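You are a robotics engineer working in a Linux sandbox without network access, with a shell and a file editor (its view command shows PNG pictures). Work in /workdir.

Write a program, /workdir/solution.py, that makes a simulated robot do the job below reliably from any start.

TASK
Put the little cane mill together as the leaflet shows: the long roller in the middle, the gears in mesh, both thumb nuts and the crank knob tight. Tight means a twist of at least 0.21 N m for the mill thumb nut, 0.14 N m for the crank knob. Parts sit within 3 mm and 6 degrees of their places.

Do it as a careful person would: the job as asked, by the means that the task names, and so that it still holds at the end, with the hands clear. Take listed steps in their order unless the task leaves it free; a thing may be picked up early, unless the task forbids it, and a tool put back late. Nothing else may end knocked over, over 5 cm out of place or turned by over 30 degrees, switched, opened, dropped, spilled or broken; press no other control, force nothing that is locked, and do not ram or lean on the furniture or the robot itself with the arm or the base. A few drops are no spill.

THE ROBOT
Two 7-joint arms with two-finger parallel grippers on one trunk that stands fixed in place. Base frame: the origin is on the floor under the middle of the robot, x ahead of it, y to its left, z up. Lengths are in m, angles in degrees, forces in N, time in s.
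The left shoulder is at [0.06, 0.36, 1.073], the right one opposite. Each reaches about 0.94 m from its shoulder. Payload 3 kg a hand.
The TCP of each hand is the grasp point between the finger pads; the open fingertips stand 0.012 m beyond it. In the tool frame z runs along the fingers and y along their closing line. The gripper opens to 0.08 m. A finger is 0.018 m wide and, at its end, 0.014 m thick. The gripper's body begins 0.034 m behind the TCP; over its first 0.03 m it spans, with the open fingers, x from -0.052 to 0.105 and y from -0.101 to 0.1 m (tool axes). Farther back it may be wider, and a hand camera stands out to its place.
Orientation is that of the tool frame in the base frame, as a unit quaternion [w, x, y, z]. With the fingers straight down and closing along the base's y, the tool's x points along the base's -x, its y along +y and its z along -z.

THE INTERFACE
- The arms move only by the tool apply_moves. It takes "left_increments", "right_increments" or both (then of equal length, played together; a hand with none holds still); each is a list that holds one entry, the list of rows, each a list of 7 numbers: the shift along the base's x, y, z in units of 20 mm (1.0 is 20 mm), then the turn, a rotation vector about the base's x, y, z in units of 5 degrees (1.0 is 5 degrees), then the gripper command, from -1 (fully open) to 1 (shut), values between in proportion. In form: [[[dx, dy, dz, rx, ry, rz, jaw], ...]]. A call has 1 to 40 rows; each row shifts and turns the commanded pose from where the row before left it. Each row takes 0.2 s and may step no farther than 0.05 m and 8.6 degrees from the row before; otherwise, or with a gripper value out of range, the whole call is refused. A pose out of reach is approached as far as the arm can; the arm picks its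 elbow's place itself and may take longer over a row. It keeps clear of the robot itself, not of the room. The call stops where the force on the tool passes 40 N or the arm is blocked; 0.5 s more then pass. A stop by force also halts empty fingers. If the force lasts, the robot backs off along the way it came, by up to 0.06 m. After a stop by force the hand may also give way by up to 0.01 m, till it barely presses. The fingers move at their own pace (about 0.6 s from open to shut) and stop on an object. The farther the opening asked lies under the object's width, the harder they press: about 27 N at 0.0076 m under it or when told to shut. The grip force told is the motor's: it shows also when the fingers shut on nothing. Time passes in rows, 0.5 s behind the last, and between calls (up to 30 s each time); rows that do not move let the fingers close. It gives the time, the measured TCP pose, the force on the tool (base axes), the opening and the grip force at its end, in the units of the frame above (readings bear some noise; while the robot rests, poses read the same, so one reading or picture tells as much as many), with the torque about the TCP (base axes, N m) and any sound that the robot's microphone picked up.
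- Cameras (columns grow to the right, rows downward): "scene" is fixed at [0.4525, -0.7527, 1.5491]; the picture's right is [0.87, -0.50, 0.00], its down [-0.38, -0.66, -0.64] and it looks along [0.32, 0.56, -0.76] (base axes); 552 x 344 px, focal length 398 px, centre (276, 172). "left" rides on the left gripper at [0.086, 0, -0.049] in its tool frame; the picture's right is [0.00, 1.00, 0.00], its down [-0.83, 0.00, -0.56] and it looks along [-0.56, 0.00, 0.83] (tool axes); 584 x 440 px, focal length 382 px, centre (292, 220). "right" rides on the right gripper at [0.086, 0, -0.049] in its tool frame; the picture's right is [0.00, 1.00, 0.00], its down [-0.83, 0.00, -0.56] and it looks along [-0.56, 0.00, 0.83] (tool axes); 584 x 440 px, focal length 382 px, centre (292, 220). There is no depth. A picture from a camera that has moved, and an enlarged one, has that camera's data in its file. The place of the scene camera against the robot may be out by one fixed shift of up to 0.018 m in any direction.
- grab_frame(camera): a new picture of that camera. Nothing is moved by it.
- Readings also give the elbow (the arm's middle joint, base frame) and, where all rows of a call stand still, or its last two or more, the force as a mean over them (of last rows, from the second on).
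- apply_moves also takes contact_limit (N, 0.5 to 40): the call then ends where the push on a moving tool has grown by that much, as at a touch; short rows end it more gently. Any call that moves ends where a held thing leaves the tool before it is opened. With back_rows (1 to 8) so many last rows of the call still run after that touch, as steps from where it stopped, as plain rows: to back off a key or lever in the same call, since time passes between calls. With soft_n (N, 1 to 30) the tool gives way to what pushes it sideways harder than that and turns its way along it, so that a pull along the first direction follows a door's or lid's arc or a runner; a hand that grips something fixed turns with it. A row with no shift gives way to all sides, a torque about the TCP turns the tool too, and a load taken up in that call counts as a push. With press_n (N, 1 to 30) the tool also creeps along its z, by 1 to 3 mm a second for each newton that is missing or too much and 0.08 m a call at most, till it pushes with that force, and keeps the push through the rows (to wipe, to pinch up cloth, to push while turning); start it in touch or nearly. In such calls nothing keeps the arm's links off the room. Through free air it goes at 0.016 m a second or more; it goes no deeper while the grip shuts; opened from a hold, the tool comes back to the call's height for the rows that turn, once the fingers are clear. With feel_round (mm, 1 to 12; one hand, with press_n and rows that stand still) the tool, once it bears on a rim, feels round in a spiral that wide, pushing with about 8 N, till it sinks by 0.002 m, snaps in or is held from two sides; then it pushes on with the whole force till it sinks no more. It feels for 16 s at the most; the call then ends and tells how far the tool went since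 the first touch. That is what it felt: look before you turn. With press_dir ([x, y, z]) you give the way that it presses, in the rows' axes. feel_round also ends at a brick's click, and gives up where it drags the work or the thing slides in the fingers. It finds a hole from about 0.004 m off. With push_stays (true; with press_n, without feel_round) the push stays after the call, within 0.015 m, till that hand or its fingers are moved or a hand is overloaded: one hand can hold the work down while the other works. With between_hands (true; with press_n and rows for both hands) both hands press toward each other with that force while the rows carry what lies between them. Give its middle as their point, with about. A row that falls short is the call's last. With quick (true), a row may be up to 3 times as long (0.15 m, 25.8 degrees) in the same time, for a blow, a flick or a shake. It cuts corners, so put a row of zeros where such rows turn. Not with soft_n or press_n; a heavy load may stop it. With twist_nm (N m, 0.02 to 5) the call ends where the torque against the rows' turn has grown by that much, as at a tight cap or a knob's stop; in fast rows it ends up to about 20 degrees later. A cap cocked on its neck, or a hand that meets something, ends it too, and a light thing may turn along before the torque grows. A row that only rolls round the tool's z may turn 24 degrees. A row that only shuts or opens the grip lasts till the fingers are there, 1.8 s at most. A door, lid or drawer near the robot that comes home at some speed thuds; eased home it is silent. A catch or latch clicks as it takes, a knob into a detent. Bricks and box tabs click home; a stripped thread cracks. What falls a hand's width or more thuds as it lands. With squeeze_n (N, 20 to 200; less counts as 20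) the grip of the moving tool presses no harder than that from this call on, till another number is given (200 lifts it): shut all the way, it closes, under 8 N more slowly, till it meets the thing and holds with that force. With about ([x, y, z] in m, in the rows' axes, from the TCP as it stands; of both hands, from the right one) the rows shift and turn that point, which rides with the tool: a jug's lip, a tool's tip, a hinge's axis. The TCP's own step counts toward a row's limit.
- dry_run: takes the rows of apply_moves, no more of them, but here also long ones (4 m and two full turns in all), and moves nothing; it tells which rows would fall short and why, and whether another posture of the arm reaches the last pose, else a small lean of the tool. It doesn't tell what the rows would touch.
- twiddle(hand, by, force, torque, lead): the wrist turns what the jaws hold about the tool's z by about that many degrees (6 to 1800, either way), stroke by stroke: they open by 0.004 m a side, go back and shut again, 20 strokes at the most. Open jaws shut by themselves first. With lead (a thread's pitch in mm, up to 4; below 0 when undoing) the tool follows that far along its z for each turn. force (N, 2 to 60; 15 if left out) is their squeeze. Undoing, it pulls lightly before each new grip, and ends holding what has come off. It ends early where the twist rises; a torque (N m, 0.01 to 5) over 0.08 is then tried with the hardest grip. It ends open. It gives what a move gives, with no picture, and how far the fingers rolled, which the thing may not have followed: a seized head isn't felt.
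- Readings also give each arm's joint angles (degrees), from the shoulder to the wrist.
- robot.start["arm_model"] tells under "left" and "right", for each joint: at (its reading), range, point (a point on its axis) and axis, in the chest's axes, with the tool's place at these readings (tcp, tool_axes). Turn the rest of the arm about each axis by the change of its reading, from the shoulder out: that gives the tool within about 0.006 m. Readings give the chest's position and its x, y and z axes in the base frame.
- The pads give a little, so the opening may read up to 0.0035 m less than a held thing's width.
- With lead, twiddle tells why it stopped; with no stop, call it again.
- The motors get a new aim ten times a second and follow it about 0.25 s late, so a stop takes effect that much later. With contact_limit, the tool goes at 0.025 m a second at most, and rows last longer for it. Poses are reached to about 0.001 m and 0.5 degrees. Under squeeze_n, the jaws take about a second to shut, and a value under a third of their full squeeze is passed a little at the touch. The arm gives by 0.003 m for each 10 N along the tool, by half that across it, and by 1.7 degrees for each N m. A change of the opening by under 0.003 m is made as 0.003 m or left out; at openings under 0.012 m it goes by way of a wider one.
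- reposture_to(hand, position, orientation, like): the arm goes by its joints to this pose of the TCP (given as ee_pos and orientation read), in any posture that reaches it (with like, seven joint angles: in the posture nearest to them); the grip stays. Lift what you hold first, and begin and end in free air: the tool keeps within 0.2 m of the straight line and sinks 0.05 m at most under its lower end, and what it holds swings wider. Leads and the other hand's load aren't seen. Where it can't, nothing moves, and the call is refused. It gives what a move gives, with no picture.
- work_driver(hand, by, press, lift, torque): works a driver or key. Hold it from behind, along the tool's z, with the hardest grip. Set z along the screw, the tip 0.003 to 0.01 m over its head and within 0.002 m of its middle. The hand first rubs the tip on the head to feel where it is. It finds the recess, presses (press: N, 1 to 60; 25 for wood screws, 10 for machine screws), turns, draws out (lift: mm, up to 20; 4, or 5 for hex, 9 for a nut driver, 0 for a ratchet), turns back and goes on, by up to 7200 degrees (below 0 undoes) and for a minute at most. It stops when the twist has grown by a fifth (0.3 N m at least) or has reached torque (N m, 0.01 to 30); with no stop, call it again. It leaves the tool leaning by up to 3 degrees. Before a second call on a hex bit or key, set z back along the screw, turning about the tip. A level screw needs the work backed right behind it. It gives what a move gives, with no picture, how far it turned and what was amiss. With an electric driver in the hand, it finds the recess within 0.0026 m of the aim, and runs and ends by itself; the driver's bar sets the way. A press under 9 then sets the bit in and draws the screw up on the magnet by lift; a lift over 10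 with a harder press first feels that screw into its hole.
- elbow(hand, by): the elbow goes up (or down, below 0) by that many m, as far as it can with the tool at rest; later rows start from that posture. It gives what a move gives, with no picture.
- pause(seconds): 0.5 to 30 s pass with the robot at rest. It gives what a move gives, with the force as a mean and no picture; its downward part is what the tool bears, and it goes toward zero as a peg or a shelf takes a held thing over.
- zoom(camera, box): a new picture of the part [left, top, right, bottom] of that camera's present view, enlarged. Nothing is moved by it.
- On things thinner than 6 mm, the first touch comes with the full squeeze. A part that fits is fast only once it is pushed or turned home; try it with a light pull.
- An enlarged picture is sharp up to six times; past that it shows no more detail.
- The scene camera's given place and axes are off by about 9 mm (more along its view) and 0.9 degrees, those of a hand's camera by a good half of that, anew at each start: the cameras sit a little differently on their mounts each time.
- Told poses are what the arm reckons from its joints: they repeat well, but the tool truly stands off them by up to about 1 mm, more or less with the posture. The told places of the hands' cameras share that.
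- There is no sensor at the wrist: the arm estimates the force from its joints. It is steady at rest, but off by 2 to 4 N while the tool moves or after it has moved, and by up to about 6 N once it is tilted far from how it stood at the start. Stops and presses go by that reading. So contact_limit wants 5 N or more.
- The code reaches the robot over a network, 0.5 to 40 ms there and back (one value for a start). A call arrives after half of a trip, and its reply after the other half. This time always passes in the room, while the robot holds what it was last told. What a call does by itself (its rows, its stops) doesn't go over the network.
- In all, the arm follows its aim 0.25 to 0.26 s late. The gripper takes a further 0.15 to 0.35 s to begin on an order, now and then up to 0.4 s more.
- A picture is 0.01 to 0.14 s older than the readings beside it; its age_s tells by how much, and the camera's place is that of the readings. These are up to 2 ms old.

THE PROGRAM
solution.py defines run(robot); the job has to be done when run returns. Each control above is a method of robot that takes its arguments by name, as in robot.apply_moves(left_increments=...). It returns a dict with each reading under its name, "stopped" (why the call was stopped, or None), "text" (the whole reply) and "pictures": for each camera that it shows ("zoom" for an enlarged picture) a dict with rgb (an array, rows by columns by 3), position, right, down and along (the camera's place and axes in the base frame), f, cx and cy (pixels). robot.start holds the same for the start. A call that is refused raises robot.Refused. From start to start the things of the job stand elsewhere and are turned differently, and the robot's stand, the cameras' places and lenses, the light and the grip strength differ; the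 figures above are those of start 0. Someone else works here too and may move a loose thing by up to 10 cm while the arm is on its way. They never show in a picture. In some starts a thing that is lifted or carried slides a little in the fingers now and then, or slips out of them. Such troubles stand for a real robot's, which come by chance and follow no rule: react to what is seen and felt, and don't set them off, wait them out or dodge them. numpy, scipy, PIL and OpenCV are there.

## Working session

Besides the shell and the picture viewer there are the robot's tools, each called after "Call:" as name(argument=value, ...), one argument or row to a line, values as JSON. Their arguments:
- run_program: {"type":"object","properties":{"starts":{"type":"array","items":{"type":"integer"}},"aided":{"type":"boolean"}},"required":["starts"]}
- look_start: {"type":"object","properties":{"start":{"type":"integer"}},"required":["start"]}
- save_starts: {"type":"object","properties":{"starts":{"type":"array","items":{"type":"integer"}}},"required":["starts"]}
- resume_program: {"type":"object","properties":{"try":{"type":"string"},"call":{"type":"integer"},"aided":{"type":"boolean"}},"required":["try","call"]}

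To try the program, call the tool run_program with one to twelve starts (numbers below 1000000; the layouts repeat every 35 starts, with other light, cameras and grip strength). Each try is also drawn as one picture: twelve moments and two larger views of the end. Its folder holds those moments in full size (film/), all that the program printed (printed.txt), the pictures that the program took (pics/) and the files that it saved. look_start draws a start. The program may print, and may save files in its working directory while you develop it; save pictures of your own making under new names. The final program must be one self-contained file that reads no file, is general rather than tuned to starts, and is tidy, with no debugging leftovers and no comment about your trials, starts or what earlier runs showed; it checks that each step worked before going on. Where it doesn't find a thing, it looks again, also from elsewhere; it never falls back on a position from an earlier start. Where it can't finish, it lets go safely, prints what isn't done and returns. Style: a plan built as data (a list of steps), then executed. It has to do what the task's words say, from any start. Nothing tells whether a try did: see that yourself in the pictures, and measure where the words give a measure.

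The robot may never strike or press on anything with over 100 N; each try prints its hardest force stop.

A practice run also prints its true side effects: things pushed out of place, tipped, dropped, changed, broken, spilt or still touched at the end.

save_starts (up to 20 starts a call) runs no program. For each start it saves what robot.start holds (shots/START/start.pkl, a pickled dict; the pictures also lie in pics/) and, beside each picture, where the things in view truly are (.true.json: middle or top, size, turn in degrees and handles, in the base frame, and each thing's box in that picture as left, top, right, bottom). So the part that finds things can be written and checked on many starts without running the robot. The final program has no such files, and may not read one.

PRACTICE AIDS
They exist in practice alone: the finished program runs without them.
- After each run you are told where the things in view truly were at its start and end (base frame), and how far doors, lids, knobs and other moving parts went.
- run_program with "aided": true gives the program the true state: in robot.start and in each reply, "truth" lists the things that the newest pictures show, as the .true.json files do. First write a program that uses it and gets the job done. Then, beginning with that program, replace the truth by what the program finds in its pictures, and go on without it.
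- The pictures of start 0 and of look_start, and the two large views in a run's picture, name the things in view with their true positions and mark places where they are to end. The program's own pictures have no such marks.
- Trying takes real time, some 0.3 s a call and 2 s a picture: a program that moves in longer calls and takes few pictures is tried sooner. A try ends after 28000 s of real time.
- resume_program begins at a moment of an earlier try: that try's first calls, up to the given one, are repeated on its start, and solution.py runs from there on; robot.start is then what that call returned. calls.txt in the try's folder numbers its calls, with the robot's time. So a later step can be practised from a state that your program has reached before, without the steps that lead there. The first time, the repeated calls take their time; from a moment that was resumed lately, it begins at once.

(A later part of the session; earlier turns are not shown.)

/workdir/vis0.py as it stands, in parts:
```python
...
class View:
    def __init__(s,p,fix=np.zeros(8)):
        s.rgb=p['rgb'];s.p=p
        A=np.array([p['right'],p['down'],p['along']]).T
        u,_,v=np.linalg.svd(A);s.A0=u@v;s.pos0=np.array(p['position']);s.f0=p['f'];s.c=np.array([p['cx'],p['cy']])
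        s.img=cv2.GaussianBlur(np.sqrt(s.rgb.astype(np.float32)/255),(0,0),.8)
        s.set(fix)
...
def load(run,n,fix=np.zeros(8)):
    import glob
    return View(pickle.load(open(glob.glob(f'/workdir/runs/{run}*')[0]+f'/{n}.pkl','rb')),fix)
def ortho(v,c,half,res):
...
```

View /workdir/tmp/m.png

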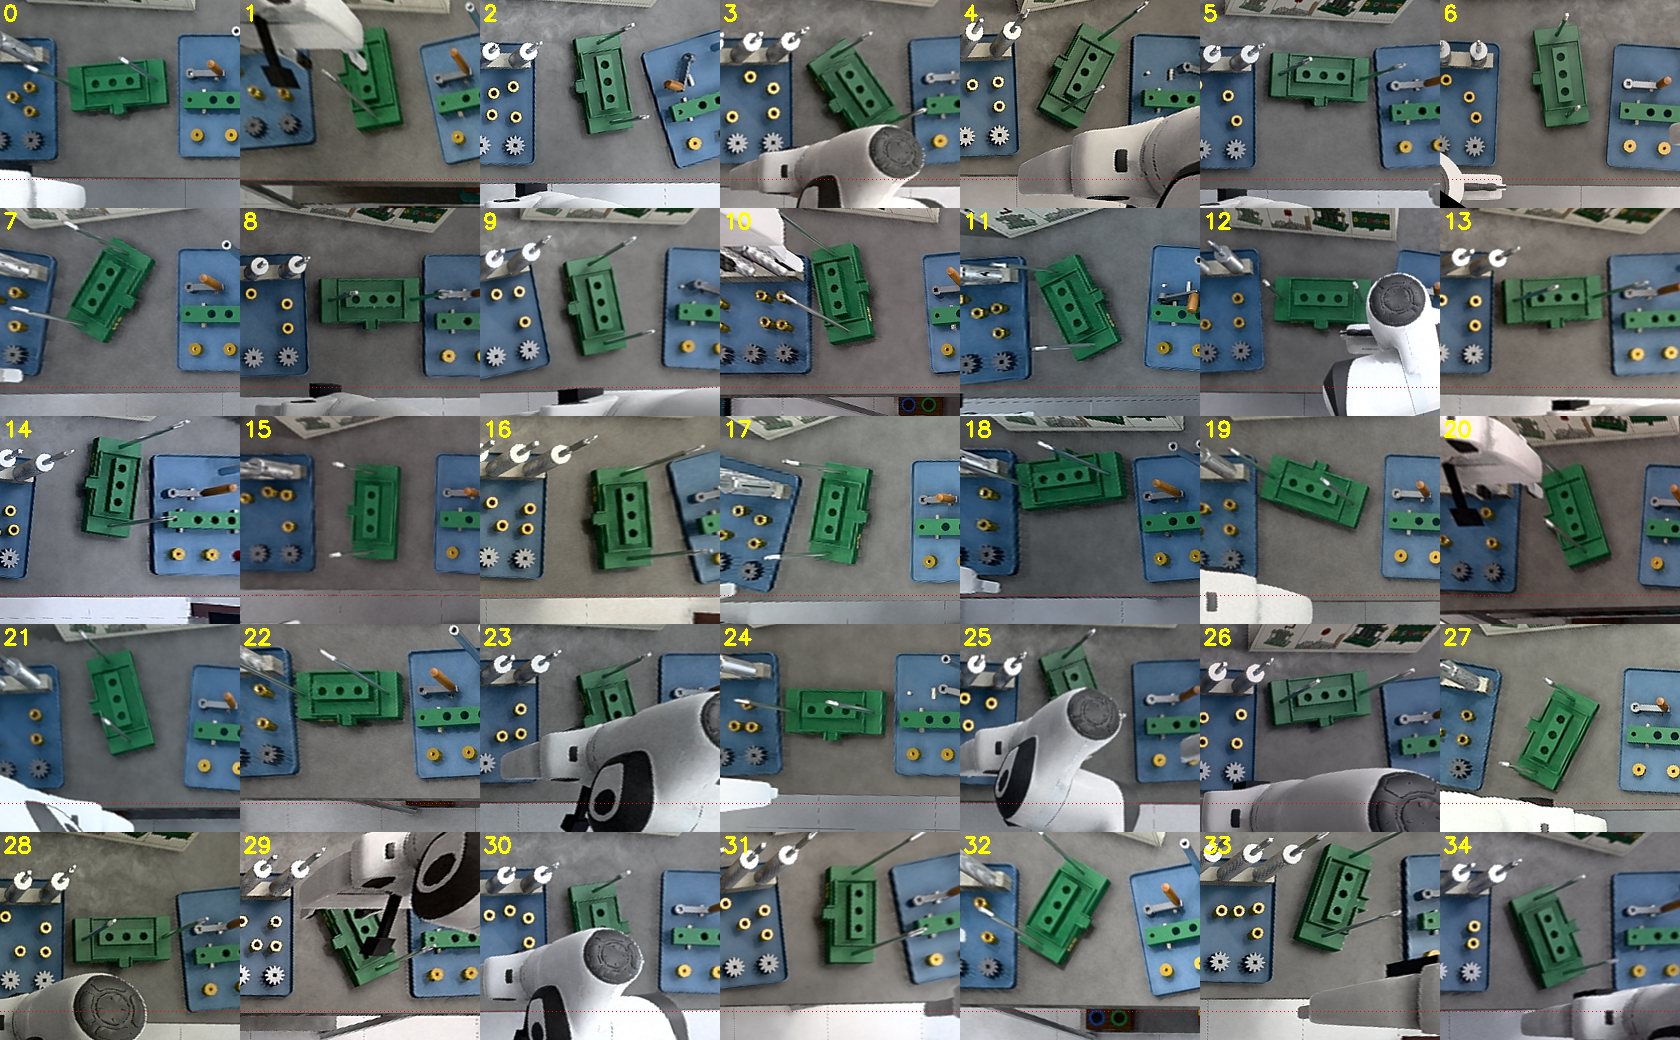

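```bash
cd /workdir
mkdir -p src; cat > src/a_head.py <<'E'
"""Assembles the little cane mill as its leaflet shows.

Every part is found with a hand camera by fitting its edges, is measured again in the
fingers, and is set down relative to the mill as the same camera sees it.
Part dimensions are in mm; everything else is in m, degrees and N.
"""
import itertools
from dataclasses import dataclass, field

import cv2
import numpy as np
from scipy.optimize import least_squares
from scipy.spatial.transform import Rotation

MM = 0.001
UP = np.array([0.0, 0.0, 1.0])


class Trouble(Exception):
    """A step did not work out."""


# ---------------------------------------------------------------- poses

def turn(axis, degrees):
    """Rotation matrix about 'x', 'y' or 'z'."""
    return Rotation.from_euler(axis, degrees, degrees=True).as_matrix()


def frame(position=(0, 0, 0), rotation=np.eye(3)):
    pose = np.eye(4)
    pose[:3, :3], pose[:3, 3] = rotation, position
    return pose


def flat(x, y, z, yaw=0.0):
    return frame((x, y, z), turn('z', yaw))


def shifted(pose, shift):
    return frame(pose[:3, 3] + shift, pose[:3, :3])


def inverse(pose):
    return frame(-pose[:3, :3].T @ pose[:3, 3], pose[:3, :3].T)


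def apply(pose, points):
    return np.asarray(points) @ pose[:3, :3].T + pose[:3, 3]


def yaw_of(pose):
    return float(np.degrees(np.arctan2(pose[1, 0], pose[0, 0])))


def lean_of(pose):
    """Angle between a part's axis and the vertical."""
    return float(np.degrees(np.arccos(np.clip(pose[2, 2], -1, 1))))


def heading(degrees):
    return np.array([np.cos(np.radians(degrees)), np.sin(np.radians(degrees)), 0.0])


def wrap(angle, period=360.0):
    return (angle + period / 2) % period - period / 2


def unit(vectors):
    return vectors / np.maximum(np.linalg.norm(vectors, axis=-1, keepdims=True), 1e-12)


def apart(a, b):
    """Horizontal distance of two poses."""
    return float(np.linalg.norm(a[:2, 3] - b[:2, 3]))


E
cat > src/b_shapes.py <<'E'
# ---------------------------------------------------------------- the parts

def ring(radius, z, x=0.0):
    """Points and tangents along a level circle."""
    angles = np.linspace(0, 2 * np.pi, int(np.clip(5 * radius, 20, 72)), endpoint=False)
    out = np.stack([np.cos(angles), np.sin(angles), 0 * angles], 1)
    return np.hstack([(radius * out + [x, 0, z]) * MM, np.cross(UP, out)])


def line(start, end, spacing=2.0):
    """Points and tangents along a straight edge."""
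    start, end = np.array(start, float), np.array(end, float)
    count = max(2, int(np.linalg.norm(end - start) / spacing))
    points = start + (np.arange(count)[:, None] + 0.5) / count * (end - start)
    return np.hstack([points * MM, np.tile(unit(end - start), (count, 1))])


def loop(corners, z, spacing=2.0):
    return np.vstack([line((*a, z), (*b, z), spacing) for a, b in zip(corners, corners[1:] + corners[:1])])


def oblong(half_x, half_y, z, spacing=2.0):
    return loop([(half_x, half_y), (-half_x, half_y), (-half_x, -half_y), (half_x, -half_y)], z, spacing)


def square_end(low, high):
    """Edges of a roller's square with its chamfered end."""
    corners = list(itertools.product((-1, 1), repeat=2))
    return [oblong(5, 5, high, 0.7), oblong(3.4, 3.4, high + 2.5, 0.7),
            *[line((5 * i, 5 * j, low), (5 * i, 5 * j, high), 1.0) for i, j in corners]]


def teeth(z):
    flank = [(16.3, -2.95), (21.0, -2.2), (24.2, -1.1), (24.2, 1.1), (21.0, 2.2), (16.3, 2.95)]
    return loop([tuple(turn('z', 30 * k)[:2, :2] @ p) for k in range(12) for p in flank], z)


@dataclass(eq=False)
class Shape:
    """A rigid part, with its origin under its axis.

    top: the level edges by which it is searched for; more: its other edges;
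    drums: (x, radius, low, high); boxes: (low corner, high corner);
    period: the turn about its axis after which it looks the same (0 if round);
    hue: range of its top's hue in degrees (None for bare steel), sampled at the points in skin.
    """
    name: str
    top: list
    more: list = field(default_factory=list)
    drums: list = field(default_factory=list)
    boxes: list = field(default_factory=list)
    period: float = 0
    hue: tuple = None
    skin: np.ndarray = None

    def __post_init__(self):
        self.top = np.vstack(self.top)
        self.height = self.top[0, 2]
        self.edges = np.vstack([self.top, *self.more])
        self.drums = np.reshape(self.drums, (-1, 4)) * MM
        self.boxes = np.reshape(self.boxes, (-1, 2, 3)) * MM
        hull = [ring(r / MM, z / MM, x / MM)[::2, :3] for x, r, low, high in self.drums
                for z in np.linspace(low, high, 2 + int((high - low) / 0.008))]
        for low, high in self.boxes:
            grid = [np.linspace(a, b, 2 + int((b - a) / 0.008)) for a, b in zip(low, high)]
            hull.append(np.array(list(itertools.product(*grid))))
        self.hull = np.vstack(hull)

    def outline(self, eye):
        """All edges, with the drums' sides as they show from the eye (in the part's frame)."""
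        found = [self.edges]
        for x, radius, low, high in self.drums:
            distance = np.hypot(eye[0] - x, eye[1])
            if distance > 1.5 * radius:
                for side in (-1, 1):
                    angle = np.arctan2(eye[1], eye[0] - x) + side * np.arccos(radius / distance)
                    foot = np.array([x + radius * np.cos(angle), radius * np.sin(angle), 0])
                    found.append(line((foot + low * UP) / MM, (foot + high * UP) / MM, 1.5))
        return np.vstack(found)

    def hides(self, points, eye, give=0.25 * MM):
        """Which points lie behind this part, seen from the eye (all in the part's frame)."""
        rays = eye - points
        rays = np.where(np.abs(rays) < 1e-9, 1e-9, rays)
        hidden = np.zeros(len(points), bool)
        for x, radius, low, high in self.drums:
            ends = np.sort((np.array([[low + give], [high - give]]) - points[:, 2]) / rays[:, 2], axis=0)
            first, last = np.maximum(ends[0], 0), np.minimum(ends[1], 1)
            start = points[:, :2] - [x, 0]
            nearest = np.clip(-(start * rays[:, :2]).sum(1) / (rays[:, :2] ** 2).sum(1), first, last)
            miss = np.linalg.norm(start + nearest[:, None] * rays[:, :2], axis=1)
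            hidden |= (first < last) & (miss < radius - give)
        for low, high in self.boxes:
            a, b = (low + give - points) / rays, (high - give - points) / rays
            hidden |= np.maximum(np.minimum(a, b).max(1), 0) < np.minimum(np.maximum(a, b).min(1), 1)
        return hidden


GREEN, BRASS, RED, WOOD, BLUE = (95, 175), (28, 72), (-25, 15), (10, 48), (190, 240)
PITCH, STUD = 42, 100
HOLES = (-PITCH, 0, PITCH)

BASE = Shape(
    'base', [oblong(66, 18, 30), *[ring(10.27, 30, x) for x in HOLES]],
    [oblong(119.5, 54.5, 17.5, 6), *[ring(2.8, 138, x) for x in (-STUD, STUD)]],
    drums=[(x, *size) for x in (-STUD, STUD) for size in ((5, 18, 118.5), (3.7, 119, 136))],
    boxes=[((-119.5, -54.5, 0), (119.5, 54.5, 17.5)), ((-66, -18, 18), (66, 18, 30)),
           ((-82, -55, 18), (82, -51, 24)), ((-82, 51, 18), (82, 55, 24))],
    period=180, hue=GREEN, skin=oblong(60, 14, 30, 8))
BUSH = Shape(
    'bush', [ring(12.5, 18), ring(8.25, 18)], [ring(13, 17.5), ring(13, 10)],
    drums=[(0, 13, 10, 17.5), (0, 10, 1, 10)], hue=BRASS, skin=ring(10.4, 18))
ROLLER_EDGES = [ring(20, 84.2), ring(7, 85), ring(7, 103.5), ring(19.7, 15.5)]
ROLLER_DRUMS = [(0, 19.7, 15.5, 84.5), (0, 7, 85, 103.5), (0, 7, 1, 15)]
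SHORT_ROLLER = Shape(
    'short roller', [ring(19.3, 85)], ROLLER_EDGES + square_end(105, 120.2),
    drums=ROLLER_DRUMS, boxes=[((-5, -5, 104), (5, 5, 120.2))], period=90)
LONG_ROLLER = Shape(
    'long roller', [ring(19.3, 85)], ROLLER_EDGES + square_end(105, 132.2) + [ring(2, 147.6)],
    drums=ROLLER_DRUMS + [(0, 2.8, 135, 146.5)], boxes=[((-5, -5, 104), (5, 5, 132.2))], period=90)
SPACER = Shape('spacer', [ring(10, 92), ring(5.4, 92)], [ring(10, 0)], drums=[(0, 10, 0, 92)])
PLATE = Shape(
    'top plate', [oblong(116, 20, 10, 3), *[ring(10.27, 10, x) for x in HOLES],
                  *[ring(5.63, 10, x) for x in (-STUD, STUD)]], [oblong(116, 20, 0, 6)],
    boxes=[((-116, -20, 0), (116, 20, 10))], period=180, hue=GREEN, skin=oblong(110, 16, 10, 8))
NUT = Shape(
    'thumb nut', [ring(14.75, 14), ring(5, 14)], [ring(4.1, 13.1)],
    drums=[(0, 14.9, 2.5, 14)], hue=BRASS, skin=ring(10, 14))
GEAR = Shape(
    'gear', [teeth(14), oblong(5.15, 5.15, 14, 1)],
    boxes=[((-17, -17, 0), (17, 17, 13.5)), ((-24, -9, 0), (24, 9, 13.5)), ((-9, -24, 0), (9, 24, 13.5))], period=90)
CRANK = Shape(
    'crank', [ring(11.7, 15), oblong(5.15, 5.15, 15, 1), line((13, 7.2, 15), (66, 7.2, 15)),
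              line((13, -7.2, 15), (66, -7.2, 15))], [ring(8.5, 64.2, 74)],
    drums=[(0, 12, 0, 14.7), (74, 10.4, 21, 55)], boxes=[((11, -8, 7), (82, 8, 14.7)), ((68, -6, 55), (80, 6, 64))],
    period=360, hue=WOOD, skin=ring(5, 55, 74))
KNOB = Shape(
    'crank knob', [ring(11, 16.8)], [ring(13.8, 14)],
    drums=[(0, 13.9, 0.5, 14)], hue=RED, skin=ring(7, 16.8))


@dataclass(eq=False)
class Thing:
    shape: Shape
    pose: np.ndarray

    @property
    def hull(self):
        return apply(self.pose, self.shape.hull)


E
cat > src/c_vision.py <<'E'
# ---------------------------------------------------------------- seeing

def edge_field(tone, blur):
    """Thin edges as doubled-angle vectors, spread by blur px; a clean edge has length 1."""
    dx, dy = (cv2.Sobel(tone, cv2.CV_32F, *order) / 8 for order in ((1, 0), (0, 1)))
    channel = (dx * dx + dy * dy).argmax(2)[..., None]
    dx, dy = (np.take_along_axis(d, channel, 2)[..., 0] for d in (dx, dy))
    size = np.hypot(dx, dy) + 1e-9
    floor = max(2.2 * float(np.median(size)), 0.004)
    thin = cv2.Canny((dx * 2e4).astype(np.int16), (dy * 2e4).astype(np.int16),
                     floor * 2e4, floor * 3e4, L2gradient=True) > 0
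    weight = thin / (size + floor) / size
    vectors = np.dstack([(dx * dx - dy * dy) * weight, 2 * dx * dy * weight])
    return cv2.GaussianBlur(vectors, (0, 0), blur) * (blur * 2.5)


def doubled(tangents):
    """The doubled-angle vectors of the normals to these image tangents."""
    x, y = tangents[..., 0], tangents[..., 1]
    return np.stack([y * y - x * x, -2 * x * y], -1)


def sample(image, pixels, border=cv2.BORDER_CONSTANT):
    pixels = (pixels - 0.5).astype(np.float32)
    return cv2.remap(image, pixels[..., 0], pixels[..., 1], cv2.INTER_LINEAR, borderMode=border)


def has_hue(rgb, hue, saturation=0.25):
    hsv = cv2.cvtColor(np.asarray(rgb, np.float32) / 255, cv2.COLOR_RGB2HSV)
    return ((hsv[..., 0] - hue[0]) % 360 < hue[1] - hue[0]) & (hsv[..., 1] > saturation) & (hsv[..., 2] > 0.06)


class View:
    """A picture with its camera; mount is the camera's true pose in its told frame."""

    def __init__(self, picture, mount=np.eye(4)):
        self.rgb = np.ascontiguousarray(picture['rgb'])
        left, _, right = np.linalg.svd(np.array([picture['right'], picture['down'], picture['along']]).T)
        self.told = frame(picture['position'], left @ right)
        self.pose = self.told @ mount
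        self.f, self.centre = picture['f'], np.array([picture['cx'], picture['cy']])
        self.size = np.array(self.rgb.shape[1::-1])
        self.tone = cv2.GaussianBlur(np.sqrt(self.rgb.astype(np.float32) / 255), (0, 0), 0.9)

    @property
    def eye(self):
        return self.pose[:3, 3]

    def project(self, points):
        local = (points - self.eye) @ self.pose[:3, :3]
        return self.centre + self.f * local[..., :2] / np.maximum(local[..., 2:], 1e-3)

    def on_level(self, pixels, z):
        rays = np.insert((pixels - self.centre) / self.f, 2, 1.0, axis=-1) @ self.pose[:3, :3].T
        return self.eye + rays * (z - self.eye[2]) / rays[..., 2:]

    def shows(self, points, margin=3):
        pixels = self.project(points)
        return ((pixels > margin) & (pixels < self.size - margin)).all(-1)

    def scale(self, points):
        """Pixels per metre at these points."""
        return self.f / float(np.median((points - self.eye) @ self.pose[:3, 2]))

    def trace(self, edges):
        """Image points and image tangents of edges."""
        pixels = self.project(edges[..., :3])
        return pixels, unit(self.project(edges[..., :3] + 1e-4 * edges[..., 3:]) - pixels)

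    def visible(self, things, others=()):
        """The things' edges that lie in the picture and that neither they nor the others hide."""
        edges = np.vstack([carried(t.pose, t.shape.outline(apply(inverse(t.pose), self.eye))) for t in things])
        edges = edges[self.shows(edges[:, :3])]
        for thing in [*things, *others]:
            back = inverse(thing.pose)
            edges = edges[~thing.shape.hides(apply(back, edges[:, :3]), apply(back, self.eye))]
        return edges

    def crossings(self, edges, window):
        """The picture's edges across each model edge: pixels, normals, offsets and strengths."""
        pixels, tangents = self.trace(edges)
        normals = tangents[:, ::-1] * [1, -1]
        steps = np.arange(-np.ceil(window) - 1.5, np.ceil(window) + 1.6, 0.5)
        across = pixels[:, None] + steps[:, None] * normals[:, None]
        profile = sum(sample(self.tone, across + k * tangents[:, None], cv2.BORDER_REPLICATE) for k in (-1.2, 0, 1.2))
        slope = np.linalg.norm(profile[:, 3:] - profile[:, :-3], axis=2) / 4.5
        before, here, after = slope[:, :-2], slope[:, 1:-1], slope[:, 2:]
        offsets = steps[2:-3] + 0.25 + 0.25 * (before - after) / np.minimum(before - 2 * here + after, -1e-9)
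        peaks = (here >= before) & (here > after) & (here > 0.005)
        return pixels, normals, np.where(peaks, offsets, 0), peaks * here / (here + 0.02)

    def coloured(self, thing):
        """Whether the picture has the part's colour where the part would be."""
        if thing.shape.hue is None:
            return True
        points = apply(thing.pose, thing.shape.skin[:, :3])
        points = points[self.shows(points)]
        return len(points) > 0 and has_hue(sample(self.rgb, self.project(points)[None]), thing.shape.hue, 0.12).mean() > 0.45


def carried(pose, edges):
    return np.hstack([apply(pose, edges[:, :3]), edges[:, 3:] @ pose[:3, :3].T])


def nudges(pivot, steps):
    """Rigid motions from rows of (shift, rotation vector) in the pivot's frame."""
    steps = np.atleast_2d(steps)
    local = np.tile(np.eye(4), (len(steps), 1, 1))
    local[:, :3, :3], local[:, :3, 3] = Rotation.from_rotvec(steps[:, 3:]).as_matrix(), steps[:, :3]
    return pivot @ local @ inverse(pivot)


def in_si(six):
    """Three lengths in mm and three angles in degrees, as m and radians."""
    return np.array(six, float) * ([MM] * 3 + [np.pi / 180] * 3)


def sweep(view, edges, pivot, span, grain):
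    """The step on a grid within +-span that lays the edges best on the picture's."""
    edges = edges[::1 + len(edges) // 250]
    local = apply(inverse(pivot), edges[:, :3])
    levers = [1, 1, 1] + [np.sqrt(np.mean(np.delete(local, k, 1) ** 2) * 2) for k in range(3)]
    counts = [int(np.ceil(s * lever / grain)) for s, lever in zip(span, levers)]
    while np.prod([2 * c + 1 for c in counts]) > 20000:
        counts, grain = [int(np.ceil(c * 0.8 - 0.2)) for c in counts], grain / 0.8
    steps = np.array(list(itertools.product(*[np.linspace(-s, s, 2 * c + 1) if c else [0.0]
                                              for s, c in zip(span, counts)])))
    moves = nudges(pivot, steps)
    points = edges[:, :3] @ moves[:, :3, :3].transpose(0, 2, 1) + moves[:, None, :3, 3]
    vectors = edge_field(view.tone, max(1.0, 0.6 * grain * view.scale(edges[:, :3])))
    scores = (sample(vectors, view.project(points)) * doubled(view.trace(edges)[1])).sum(2).mean(1)
    scores -= 0.02 * ((steps / np.maximum(span, 1e-9)) ** 2).sum(1)
    return steps[scores.argmax()]


def pick_crossings(offsets, strengths, expected, spread):
    """For each model edge the picture's edge that suits best: its offset and its weight."""
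    worth = strengths * np.exp(-0.5 * ((offsets - expected[:, None]) / spread) ** 2)
    best = worth.argmax(1)[:, None]
    return np.take_along_axis(offsets, best, 1)[:, 0], np.take_along_axis(worth, best, 1)[:, 0]


def fit(view, things, pivot, slack, span=(0,) * 6, others=(), grain=0.6):
    """Moves the things as one body till their edges lie on the picture's.

    slack is how far the body may be expected to be off and span how far it is searched for, both as
    three shifts (mm) and three turns (degrees) in the pivot's frame. Returns the motion and the share
    of the edges that were found.
    """
    def edges_after(step):
        motion = nudges(pivot, step)[0]
        edges = view.visible([Thing(t.shape, motion @ t.pose) for t in things], others)
        return carried(inverse(motion), edges)

    def pixels_at(edges, steps):
        moves = nudges(pivot, steps)
        return view.project(edges[:, :3] @ moves[:, :3, :3].transpose(0, 2, 1) + moves[:, None, :3, 3])

    step, slack = np.zeros(6), np.maximum(in_si(slack), 1e-7)
    edges = edges_after(step)
    if len(edges) < 15:
        return np.eye(4), 0.0
    if any(span):
        step = sweep(view, edges, pivot, in_si(span), grain * MM)
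    per_mm = view.scale(edges[:, :3]) * MM
    for spread in (max(1.5, 0.6 * per_mm), max(1.0, 0.3 * per_mm), max(0.7, 0.13 * per_mm)):
        edges = edges_after(step)
        if len(edges) < 15:
            return np.eye(4), 0.0
        start, normals, offsets, strengths = view.crossings(carried(nudges(pivot, step)[0], edges), 3 * spread)
        for _ in range(6):
            places = ((pixels_at(edges, np.vstack([step, step + 1e-6 * np.eye(6)])) - start) * normals).sum(2)
            seen, weights = pick_crossings(offsets, strengths, places[0], spread)
            slopes = (places[1:] - places[0]).T / 1e-6 * slack
            weights = weights / spread ** 2 * min(1.0, 150 / len(edges))
            normal = slopes.T @ (slopes * weights[:, None]) + np.eye(6)
            step = step + slack * np.linalg.solve(normal, slopes.T @ (weights * (seen - places[0])) - step / slack)
    hits = (np.abs(offsets - places[0][:, None]) < 1.3 * spread) & (strengths > 0.3)
    return nudges(pivot, step)[0], float(hits.any(1).mean())


def settle(view, thing, slack, span=(0,) * 6, others=(), grain=0.6):
    """fit for one part, about the middle of its top: the part as seen and the share of edges found."""
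    pivot = thing.pose @ frame(thing.shape.height * UP)
    motion, share = fit(view, [thing], pivot, slack, span, others, grain)
    return Thing(thing.shape, motion @ thing.pose), share


def candidates(view, shape, level, most=8, cell=0.8 * MM):
    """Poses at which the picture, seen from above, resembles the top of a part standing at that level."""
    z = level + shape.height
    corners = view.size * np.array([(i, j) for i in np.linspace(0, 1, 9) for j in np.linspace(0, 1, 9)])
    ground = view.on_level(corners, z)
    ground = ground[view.shows(ground, -1) & (np.linalg.norm(ground - view.eye, axis=1) < 2.6 * (view.eye[2] - z))]
    if len(ground) < 4:
        return []
    radius = np.linalg.norm(shape.top[:, :2], axis=1).max()
    cell = max(cell, radius / 60)
    low, high = ground[:, :2].min(0), ground[:, :2].max(0)
    xs, ys = np.meshgrid(np.arange(low[0], high[0], cell), np.arange(low[1], high[1], cell))
    points = np.dstack([xs, ys, 0 * xs + z])
    vectors = edge_field(sample(view.tone, view.project(points), cv2.BORDER_REPLICATE), 1.1)
    vectors *= view.shows(points)[..., None]
    half = int(radius / cell) + 2
    round_top = len(shape.top) == len(ring(19.3, 0))
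    yaws = [0.0] if round_top or not shape.period else np.arange(0, shape.period, np.degrees(2.2 * cell / radius))
    best, best_yaw = np.full(xs.shape, -1.0, np.float32), np.zeros(xs.shape)
    for yaw in yaws:
        edges = carried(flat(0, 0, 0, yaw), shape.top)
        stencil = np.zeros((2 * half + 1, 2 * half + 1, 2), np.float32)
        column, row = np.round(edges[:, :2] / cell + half).astype(int).T
        np.add.at(stencil, (row, column), doubled(edges[:, 3:5]) / len(edges))
        score = sum(cv2.filter2D(vectors[..., k], -1, stencil[..., k], borderType=cv2.BORDER_CONSTANT) for k in (0, 1))
        best_yaw[score > best] = yaw
        best = np.maximum(best, score)
    found = []
    for _ in range(4 * most):
        spot = np.unravel_index(best.argmax(), best.shape)
        if best[spot] < 0.2 or len(found) == most:
            break
        thing = Thing(shape, flat(xs[spot], ys[spot], level, best_yaw[spot]))
        if view.coloured(thing):
            found.append((thing, float(best[spot])))
        best[np.hypot(xs - xs[spot], ys - ys[spot]) < 0.012] = -1
    return found


E
cat > mk.sh <<'E'
cat src/[a-y]_*.py "$@" > solution.py
E
cat > dbg.py <<'E'
import glob,pickle,time
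exec(''.join(open(f).read() for f in sorted(glob.glob('/workdir/src/[a-y]_*.py'))))
np.set_printoptions(precision=2,suppress=True,linewidth=150)
def mount(fix): return frame(fix[:3],Rotation.from_rotvec(fix[3:6]).as_matrix())
def ld(run,n):
    p=pickle.load(open(glob.glob(f'/workdir/runs/{run}*')[0]+f'/{n}.pkl','rb'))
    return View(p,mount(np.load('/workdir/fix'+p['hand'][0].upper()+'.npy')))
def over(v,things,others=(),sc=1,txt=None):
    im=cv2.resize(v.rgb,None,fx=sc,fy=sc,interpolation=cv2.INTER_CUBIC)
    if things:
      for u in v.project(v.visible(things,others)[:,:3])*sc: cv2.circle(im,(int(u[0]*16-8),int(u[1]*16-8)),12,(255,0,255),-1,cv2.LINE_AA,4)
    if txt: cv2.putText(im,txt,(3,16),0,.55,(255,255,0),2)
    return im
def sheet(ims,n=3,sc=1,out='/workdir/tmp/m.png'):
    H=max(i.shape[0] for i in ims);W=max(i.shape[1] for i in ims)
    o=np.zeros((H*((len(ims)+n-1)//n),W*n,3),np.uint8)
    for k,i in enumerate(ims):o[k//n*H:k//n*H+i.shape[0],k%n*W:k%n*W+i.shape[1]]=i
    if sc!=1:o=cv2.resize(o,None,fx=sc,fy=sc,interpolation=cv2.INTER_AREA)
    cv2.imwrite(out,o[...,::-1])
def ps(p): return '[%.1f %.1f %.1f y%.1f l%.1f]'%(*(p[:3,3]*1e3),yaw_of(p),lean_of(p))
E
cat > t.py <<'E'
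from dbg import *
ims=[]
for run,n,shapes in [('005','a1',[(BUSH,.734),(SHORT_ROLLER,.736)]),('005','a2',[(GEAR,.734),(BUSH,.734)]),('006','r1',[(LONG_ROLLER,.736),(SHORT_ROLLER,.736)]),('005','b2',[(BASE,.73)]),('005','b4',[(PLATE,.742),(CRANK,.734),(SPACER,.734)]),('005','b6z',[(NUT,.734),(KNOB,.734)])]:
    v=ld(run,n);T=[]
    for s,z in shapes:
        t0=time.time();C=candidates(v,s,z);t1=time.time()
        for t,sc in C:
            t2,sh=settle(v,t,(3,3,1,0,0,5),(1.5,1.5,0,0,0,0))
            print(n,s.name,ps(t.pose),'%.2f'%sc,ps(t2.pose),'%.2f'%sh)
            if sh>.5:T.append(t2)
        print('  time %.2f %.2f'%(t1-t0,time.time()-t1))
    ims.append(over(v,T))
sheet(ims)
E
python3 t.py
```

```text
a1 bush [710.5 75.9 734.0 y0.0 l0.0] 0.87 [710.9 75.9 733.6 y0.0 l0.0] 0.72
a1 bush [747.3 118.3 734.0 y0.0 l0.0] 0.85 [747.5 118.5 734.0 y-0.0 l0.0] 0.72
a1 bush [770.5 76.7 734.0 y0.0 l0.0] 0.84 [770.8 76.5 734.1 y-0.0 l0.0] 0.76
a1 bush [708.9 246.3 734.0 y0.0 l0.0] 0.80 [709.6 246.9 733.3 y3.1 l0.0] 0.82
a1 bush [716.9 188.7 734.0 y0.0 l0.0] 0.76 [717.1 188.6 733.4 y0.3 l0.0] 0.77
a1 bush [768.9 247.1 734.0 y0.0 l0.0] 0.72 [769.4 247.0 734.0 y0.0 l0.0] 0.79
a1 bush [992.9 219.9 734.0 y0.0 l0.0] 0.21 [993.7 221.5 733.9 y0.0 l0.0] 0.48
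a1 bush [963.3 250.3 734.0 y0.0 l0.0] 0.21 [964.5 248.1 734.3 y-0.0 l0.0] 0.29
  time 0.13 0.16
a1 short roller [849.2 162.4 736.0 y0.0 l0.0] 0.52 [849.3 162.4 737.4 y0.8 l0.0] 0.75
a1 short roller [850.0 76.8 736.0 y0.0 l0.0] 0.45 [851.3 77.1 736.9 y3.8 l0.0] 0.70
a1 short roller [849.2 246.4 736.0 y0.0 l0.0] 0.35 [847.5 246.7 738.1 y0.0 l0.0] 0.61
a1 short roller [707.6 225.6 736.0 y0.0 l0.0] 0.34 [707.1 225.9 735.8 y0.0 l0.0] 0.22
a1 short roller [773.2 100.0 736.0 y0.0 l0.0] 0.33 [773.9 99.4 736.0 y2.3 l0.0] 0.38
a1 short roller [674.8 224.8 736.0 y0.0 l0.0] 0.33 [674.8 225.5 735.8 y0.5 l0.0] 0.16
a1 short roller [838.8 82.4 736.0 y0.0 l0.0] 0.33 [839.3 81.5 736.2 y1.8 l0.0] 0.62
a1 short roller [759.6 104.8 736.0 y0.0 l0.0] 0.32 [762.3 104.4 735.1 y-0.2 l0.0] 0.43
  time 0.04 0.18
a2 gear [640.2 76.2 734.0 y0.0 l0.0] 0.68 [640.1 76.3 734.9 y0.4 l0.0] 1.00
a2 gear [640.2 161.0 734.0 y0.0 l0.0] 0.62 [639.7 161.0 734.3 y0.4 l0.0] 1.00
  time 0.19 0.04
a2 bush [710.3 76.5 734.0 y0.0 l0.0] 0.90 [710.9 76.5 733.9 y0.0 l0.0] 0.84
a2 bush [747.1 118.9 734.0 y0.0 l0.0] 0.83 [747.9 118.9 733.8 y-0.0 l0.0] 0.84
a2 bush [770.3 76.5 734.0 y0.0 l0.0] 0.75 [771.2 76.9 733.9 y0.0 l0.0] 0.85
a2 bush [715.9 188.5 734.0 y0.0 l0.0] 0.75 [717.4 189.2 733.3 y-1.1 l0.0] 0.87
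a2 bush [768.7 245.3 734.0 y0.0 l0.0] 0.28 [767.5 245.7 735.2 y0.0 l0.0] 0.88
  time 0.03 0.09
r1 long roller [850.2 162.0 736.0 y0.0 l0.0] 0.66 [850.1 162.4 736.6 y0.8 l0.0] 0.51
r1 long roller [851.0 76.4 736.0 y0.0 l0.0] 0.64 [851.8 76.7 735.4 y-0.1 l0.0] 0.66
r1 long roller [812.6 85.2 736.0 y0.0 l0.0] 0.31 [811.8 84.6 736.3 y-3.6 l0.0] 0.25
r1 long roller [969.4 183.6 736.0 y0.0 l0.0] 0.30 [970.0 184.6 735.6 y-0.0 l0.0] 0.38
r1 long roller [930.2 75.6 736.0 y0.0 l0.0] 0.29 [931.6 75.1 735.2 y2.3 l0.0] 0.34
r1 long roller [907.0 86.0 736.0 y0.0 l0.0] 0.25 [906.6 87.3 736.5 y-0.9 l0.0] 0.23
r1 long roller [918.2 77.2 736.0 y0.0 l0.0] 0.23 [918.1 76.5 736.0 y-1.8 l0.0] 0.27
r1 long roller [937.4 178.8 736.0 y0.0 l0.0] 0.23 [937.5 178.2 735.8 y-5.1 l0.0] 0.31
  time 0.02 0.18
r1 short roller [850.2 162.0 736.0 y0.0 l0.0] 0.66 [850.5 162.5 736.1 y0.6 l0.0] 0.65
r1 short roller [851.0 76.4 736.0 y0.0 l0.0] 0.64 [850.5 77.1 737.1 y-0.2 l0.0] 0.54
r1 short roller [812.6 85.2 736.0 y0.0 l0.0] 0.31 [812.2 84.5 735.1 y1.7 l0.0] 0.31
r1 short roller [969.4 183.6 736.0 y0.0 l0.0] 0.30 [970.0 184.6 735.6 y-0.0 l0.0] 0.38
r1 short roller [930.2 75.6 736.0 y0.0 l0.0] 0.29 [931.5 75.1 735.3 y2.5 l0.0] 0.33
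r1 short roller [907.0 86.0 736.0 y0.0 l0.0] 0.25 [907.8 86.9 735.3 y3.4 l0.0] 0.22
r1 short roller [918.2 77.2 736.0 y0.0 l0.0] 0.23 [918.2 76.5 736.0 y-1.9 l0.0] 0.23
r1 short roller [937.4 178.8 736.0 y0.0 l0.0] 0.23 [937.7 178.3 735.6 y-5.0 l0.0] 0.32
  time 0.02 0.18
b2 base [778.6 -136.0 730.0 y94.5 l0.0] 0.78 [778.5 -136.0 730.0 y95.0 l0.0] 0.87
b2 base [782.1 -178.0 730.0 y94.5 l0.0] 0.47 [782.3 -177.8 729.6 y95.0 l0.0] 0.39
b2 base [775.2 -93.9 730.0 y94.5 l0.0] 0.46 [775.1 -94.2 729.6 y94.8 l0.0] 0.42
b2 base [742.3 -131.4 730.0 y94.5 l0.0] 0.37 [742.8 -131.5 728.9 y94.7 l0.0] 0.26
b2 base [743.4 -146.2 730.0 y94.5 l0.0] 0.35 [743.4 -145.8 729.7 y94.7 l0.0] 0.24
b2 base [827.5 -253.0 730.0 y138.7 l0.0] 0.31 [826.6 -252.7 730.3 y138.8 l0.0] 0.25
b2 base [741.2 -117.8 730.0 y94.5 l0.0] 0.30 [741.6 -116.6 728.6 y94.7 l0.0] 0.28
b2 base [744.6 -159.8 730.0 y94.5 l0.0] 0.30 [744.3 -159.7 729.9 y94.4 l0.0] 0.30
  time 0.96 0.21
b4 top plate [739.2 -419.1 742.0 y90.3 l0.0] 0.80 [740.0 -420.0 741.4 y89.9 l0.0] 0.99
b4 top plate [739.2 -378.0 742.0 y90.3 l0.0] 0.51 [740.3 -377.9 740.7 y90.0 l0.0] 0.65
b4 top plate [739.2 -462.2 742.0 y90.3 l0.0] 0.49 [740.3 -462.2 740.6 y89.9 l0.0] 0.62
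b4 top plate [739.2 -440.7 742.0 y90.3 l0.0] 0.32 [740.6 -440.2 739.9 y89.9 l0.0] 0.47
b4 top plate [739.2 -399.5 742.0 y90.3 l0.0] 0.32 [740.7 -398.0 740.0 y89.9 l0.0] 0.45
b4 top plate [739.2 -356.5 742.0 y90.3 l0.0] 0.31 [740.5 -356.3 740.4 y89.9 l0.0] 0.45
b4 top plate [739.2 -503.3 742.0 y90.3 l0.0] 0.30 [740.5 -504.4 740.0 y89.9 l0.0] 0.54
b4 top plate [739.2 -481.8 742.0 y90.3 l0.0] 0.30 [740.5 -483.9 740.1 y89.9 l0.0] 0.41
  time 0.50 0.15
b4 crank [806.7 -320.0 734.0 y-91.1 l0.0] 0.73 [806.5 -320.3 734.0 y-90.1 l0.0] 0.86
b4 crank [789.3 -325.4 734.0 y-86.9 l0.0] 0.34 [789.9 -323.7 734.2 y-86.8 l0.0] 0.39
  time 2.54 0.04
b4 spacer [865.9 -465.4 734.0 y0.0 l0.0] 0.80 [866.7 -465.1 733.6 y0.0 l0.0] 0.95
b4 spacer [700.3 -447.0 734.0 y0.0 l0.0] 0.32 [700.2 -447.1 733.4 y0.0 l0.0] 0.15
b4 spacer [700.3 -394.2 734.0 y0.0 l0.0] 0.31 [699.4 -395.2 733.7 y0.0 l0.0] 0.16
b4 spacer [700.3 -420.6 734.0 y0.0 l0.0] 0.31 [700.2 -421.6 734.5 y-0.0 l0.0] 0.11
b4 spacer [741.1 -359.0 734.0 y0.0 l0.0] 0.30 [740.9 -359.0 734.0 y0.0 l0.0] 0.22
b4 spacer [899.5 -461.4 734.0 y0.0 l0.0] 0.29 [899.4 -461.5 733.8 y-0.0 l0.0] 0.31
b4 spacer [897.1 -335.8 734.0 y0.0 l0.0] 0.28 [897.2 -335.8 734.4 y-0.0 l0.0] 0.32
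b4 spacer [885.9 -439.0 734.0 y0.0 l0.0] 0.27 [885.0 -438.5 734.6 y0.0 l0.0] 0.21
  time 0.04 0.14
b6z thumb nut [655.2 -420.1 734.0 y0.0 l0.0] 0.62 [655.0 -420.0 733.8 y-0.0 l0.0] 0.83
  time 0.01 0.02
b6z crank knob [655.1 -504.9 734.0 y0.0 l0.0] 0.73 [655.0 -505.4 733.6 y0.0 l0.0] 0.82
b6z crank knob [644.7 -498.5 734.0 y0.0 l0.0] 0.31 [645.9 -498.3 733.6 y0.0 l0.0] 0.20
  time 0.01 0.03
```

View /workdir/tmp/m.png

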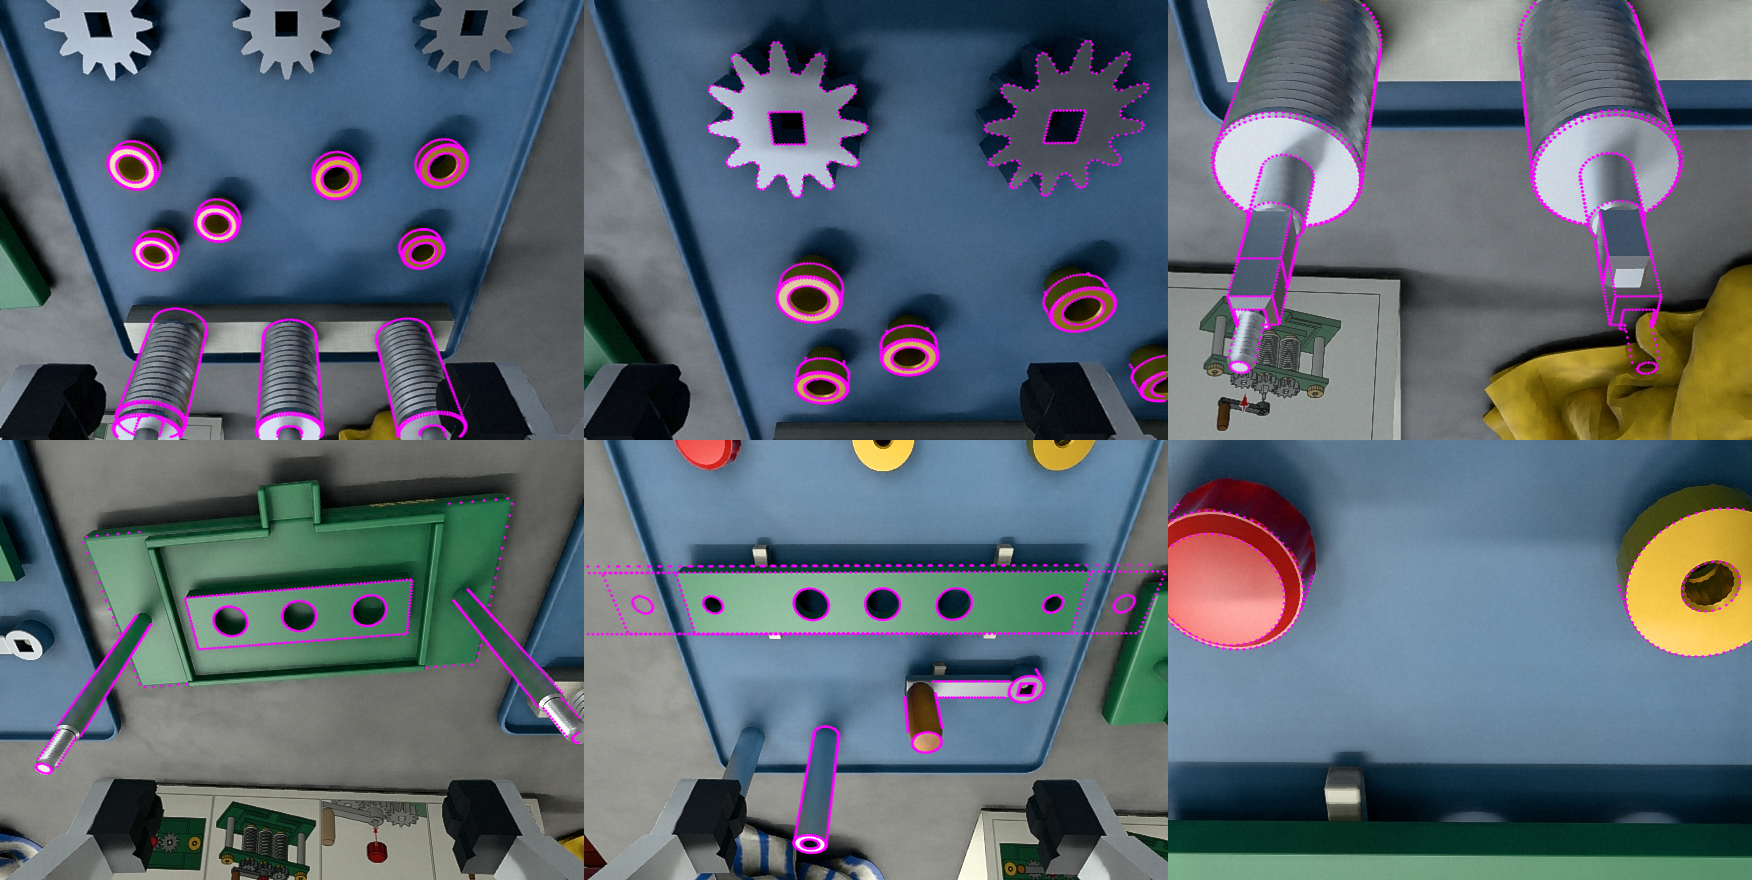

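```bash
cd /workdir; cat > src/d_hand.py <<'E'
# ---------------------------------------------------------------- the hands

FINGERS_DOWN = np.diag([-1.0, 1.0, -1.0])
WIDEST = 0.08
HAND_BOXES = np.array([
    ((-24, -102, -100), (24, 102, -34)), ((70, -16, -85), (109, 16, -45)), ((20, -8, -100), (80, 8, -66)),
    ((-53, -17, -90), (-20, 17, -42)), ((-45, -45, -210), (45, 45, -98))]) * MM
WRIST_REACH = 0.703


def tool_axes(yaw, tilt=0.0):
    """Fingers down; at yaw 0 the camera is on the robot's side, and tilt swings the tips away from it."""
    return turn('z', yaw) @ turn('y', -tilt) @ FINGERS_DOWN


def finger_boxes(width):
    half = width / 2 / MM
    one = [((-9, half, -6), (9, half + 14, 12)), ((-10.5, half, -34), (10.5, half + 26, -6))]
    other = [((low[0], -high[1], low[2]), (high[0], -low[1], high[2])) for low, high in one]
    return np.array(one + other) * MM


def clearance(tool, width, points):
    """The least distance from the hand at this pose to the points."""
    local = apply(inverse(tool), points)
    local = local[np.abs(local).max(1) < 0.25][:, None]
    boxes = np.vstack([HAND_BOXES, finger_boxes(width)])
    outside = np.maximum(boxes[:, 0] - local, local - boxes[:, 1])
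    distance = np.linalg.norm(np.maximum(outside, 0), axis=2) + np.minimum(outside.max(2), 0)
    return float(distance.min(initial=0.1))


class Hand:
    """One arm with its gripper and its camera."""

    def __init__(self, robot, name):
        self.robot, self.name = robot, name
        self.side = 1 if name == 'left' else -1
        self.shoulder = np.array(robot.start['chest position']) + robot.start['arm_model'][name]['point'][0]
        self.read(robot.start)
        self.aim, self.opening = self.pose, WIDEST
        self.mount = np.eye(4)
        self.lens = inverse(self.pose) @ View(robot.start['pictures'][name]).told
        self.sensor = View(robot.start['pictures'][name])
        self.held = None

    def read(self, reply):
        w, *xyz = reply[self.name + '_orientation']
        self.pose = frame(reply[self.name + '_ee_pos'], Rotation.from_quat([*xyz, w]).as_matrix())
        self.force = np.array(reply[self.name + '_ft_force'])
        self.torque = np.array(reply[self.name + '_ft_torque'])
        self.width = reply[self.name + '_width']

    @property
    def position(self):
        return self.pose[:3, 3]

    @property
    def load(self):
        """The held part where it is now."""
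        return Thing(self.held.shape, self.pose @ self.held.pose)

    @property
    def blockers(self):
        """What of the hand and its load stands in the camera's view."""
        fingers = Thing(Shape('fingers', [ring(1, 0)], boxes=finger_boxes(self.width) / MM), self.pose)
        return [fingers, self.load] if self.held else [fingers]

    def stretch(self, tool):
        """How far the wrist would be from the shoulder."""
        axis = tool[:3, 2]
        span = tool[:3, 3] - 0.207 * axis - self.shoulder
        along = span @ axis
        return float(np.hypot(along, np.linalg.norm(span - along * axis) - 0.088))

    def swing_and_yaw(self, tool):
        """An orientation as a lean and a yaw, the yaw counted within the last joint's range."""
        axis = np.cross(-UP, tool[:3, 2])
        swing = unit(axis) * np.arctan2(np.linalg.norm(axis), -tool[2, 2])
        yaw = yaw_of(Rotation.from_rotvec(-swing).as_matrix() @ tool[:3, :3] @ FINGERS_DOWN)
        middle = self.middle_yaw(tool)
        return swing, middle + wrap(yaw - middle)

    def middle_yaw(self, tool):
        span = tool[:3, 3] - 0.207 * tool[:3, 2] - self.shoulder
        return float(np.degrees(np.arctan2(span[1], span[0]))) - 45 * self.side

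    def strain(self, tool):
        """0 for an easy pose, 1 or more for one beyond the arm's reach or the wrist's range."""
        twist = abs(self.swing_and_yaw(tool)[1] - self.middle_yaw(tool))
        return max(0.0, 1 + (self.stretch(tool) - WRIST_REACH) / 0.04, 1 + (twist - 150) / 40)

    def stations(self, start, end, pace, spin):
        """Poses from start to end, a row apart, eased at both ends if the way is long."""
        (swing0, yaw0), (swing1, yaw1) = self.swing_and_yaw(start), self.swing_and_yaw(end)
        shift = end[:3, 3] - start[:3, 3]
        angle = np.hypot(np.degrees(np.linalg.norm(swing1 - swing0)), yaw1 - yaw0)
        rows = max(1, int(np.ceil(max(np.linalg.norm(shift) / pace, angle / spin))))
        weights = np.ones(rows) if rows < 2 or pace < 0.01 else np.r_[0.5, np.ones(rows - 1), 0.5]
        return [frame(start[:3, 3] + s * shift, Rotation.from_rotvec(swing0 + s * (swing1 - swing0)).as_matrix()
                      @ tool_axes(yaw0 + s * (yaw1 - yaw0))) for s in np.cumsum(weights) / weights.sum()]

    def play(self, poses, **options):
        """Sends the hand through these poses, one a row. Returns why it stopped, or None."""
        for first in range(0, len(poses), 40):
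            rows = []
            for pose in poses[first:first + 40]:
                spin = Rotation.from_matrix(pose[:3, :3] @ self.aim[:3, :3].T).as_rotvec(degrees=True)
                rows.append([*((pose[:3, 3] - self.aim[:3, 3]) / 0.02), *(spin / 5), 1 - 2 * self.opening / WIDEST])
                self.aim = pose
            reply = self.robot.apply_moves(**{self.name + '_increments': [np.array(rows).tolist()]}, **options)
            self.take_note(reply)
            if reply['stopped']:
                return reply['stopped']
        return None

    def take_note(self, reply):
        self.read(reply)
        self.reply = reply
        if 'commanded pose is now the measured' in reply['text'] or np.linalg.norm(self.position - self.aim[:3, 3]) > 0.015:
            self.aim = self.pose
        if self.held and 'left the tool' in (reply['stopped'] or ''):
            raise Dropped(self.held.shape.name)

    def go(self, *waypoints, pace=0.04, spin=8.0, **options):
        poses = [self.aim]
        for waypoint in waypoints:
            poses += self.stations(poses[-1], waypoint, pace, spin)
        return self.play(poses[1:], **options)

    def move(self, *waypoints, **options):
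        """A move through free air, which has to arrive."""
        stopped = self.go(*waypoints, **options)
        off = inverse(waypoints[-1]) @ self.pose
        if stopped or np.linalg.norm(off[:3, 3]) > 0.008 or Rotation.from_matrix(off[:3, :3]).magnitude() > 0.06:
            raise Trouble(f'the {self.name} hand did not get where it was sent')

    def rise(self, height, **options):
        self.move(shifted(self.aim, height * UP), **options)

    def jaws(self, opening):
        self.opening = float(np.clip(opening, 0, WIDEST))
        self.play([self.aim])

    def look(self, points=None, margin=0.004, most=5.0):
        """A picture, enlarged round the points if there are any."""
        box = None
        if points is not None:
            self.sensor.pose = self.pose @ self.lens @ self.mount
            pixels, size = self.sensor.project(points), self.sensor.size
            border = margin * self.sensor.scale(points)
            low, high = np.clip(pixels.min(0) - border, 0, size), np.clip(pixels.max(0) + border, 0, size)
            half = size / 2 * max(((high - low) / size).max(), 1 / most)
            middle = np.clip((low + high) / 2, half, size - half)
            box = [int(round(v)) for v in (*(middle - half), *(middle + half))] if half[0] < 0.46 * size[0] else None
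        reply = self.robot.zoom(camera=self.name, box=box) if box else self.robot.grab_frame(camera=self.name)
        return View(next(iter(reply['pictures'].values())), self.mount)

    def facing(self, point, yaw, tilt, distance):
        """The tool pose that puts the point in the middle of the picture at that distance."""
        axes = tool_axes(yaw, tilt)
        return frame(point - axes @ apply(self.lens, distance * UP), axes)


class Dropped(Trouble):
    """The part is no longer in the fingers."""


E
cat > e1.py <<'E'
def run(robot):
    for n,y in (('left',.19),('right',-.33)):
        h=Hand(robot,n)
        p=h.facing(np.array([.75,y,.74]),0,-8,.38)
        h.move(p)
        h.look()
        for box in ([60,30,380,271],[204,30,524,271],[60,150,380,391],[204,150,524,391]): robot.zoom(camera=n,box=box)
        h.move(frame((.5,.42*h.side,1.05),tool_axes(0)))
E
sh mk.sh e1.py
```

```text
(no output)
```

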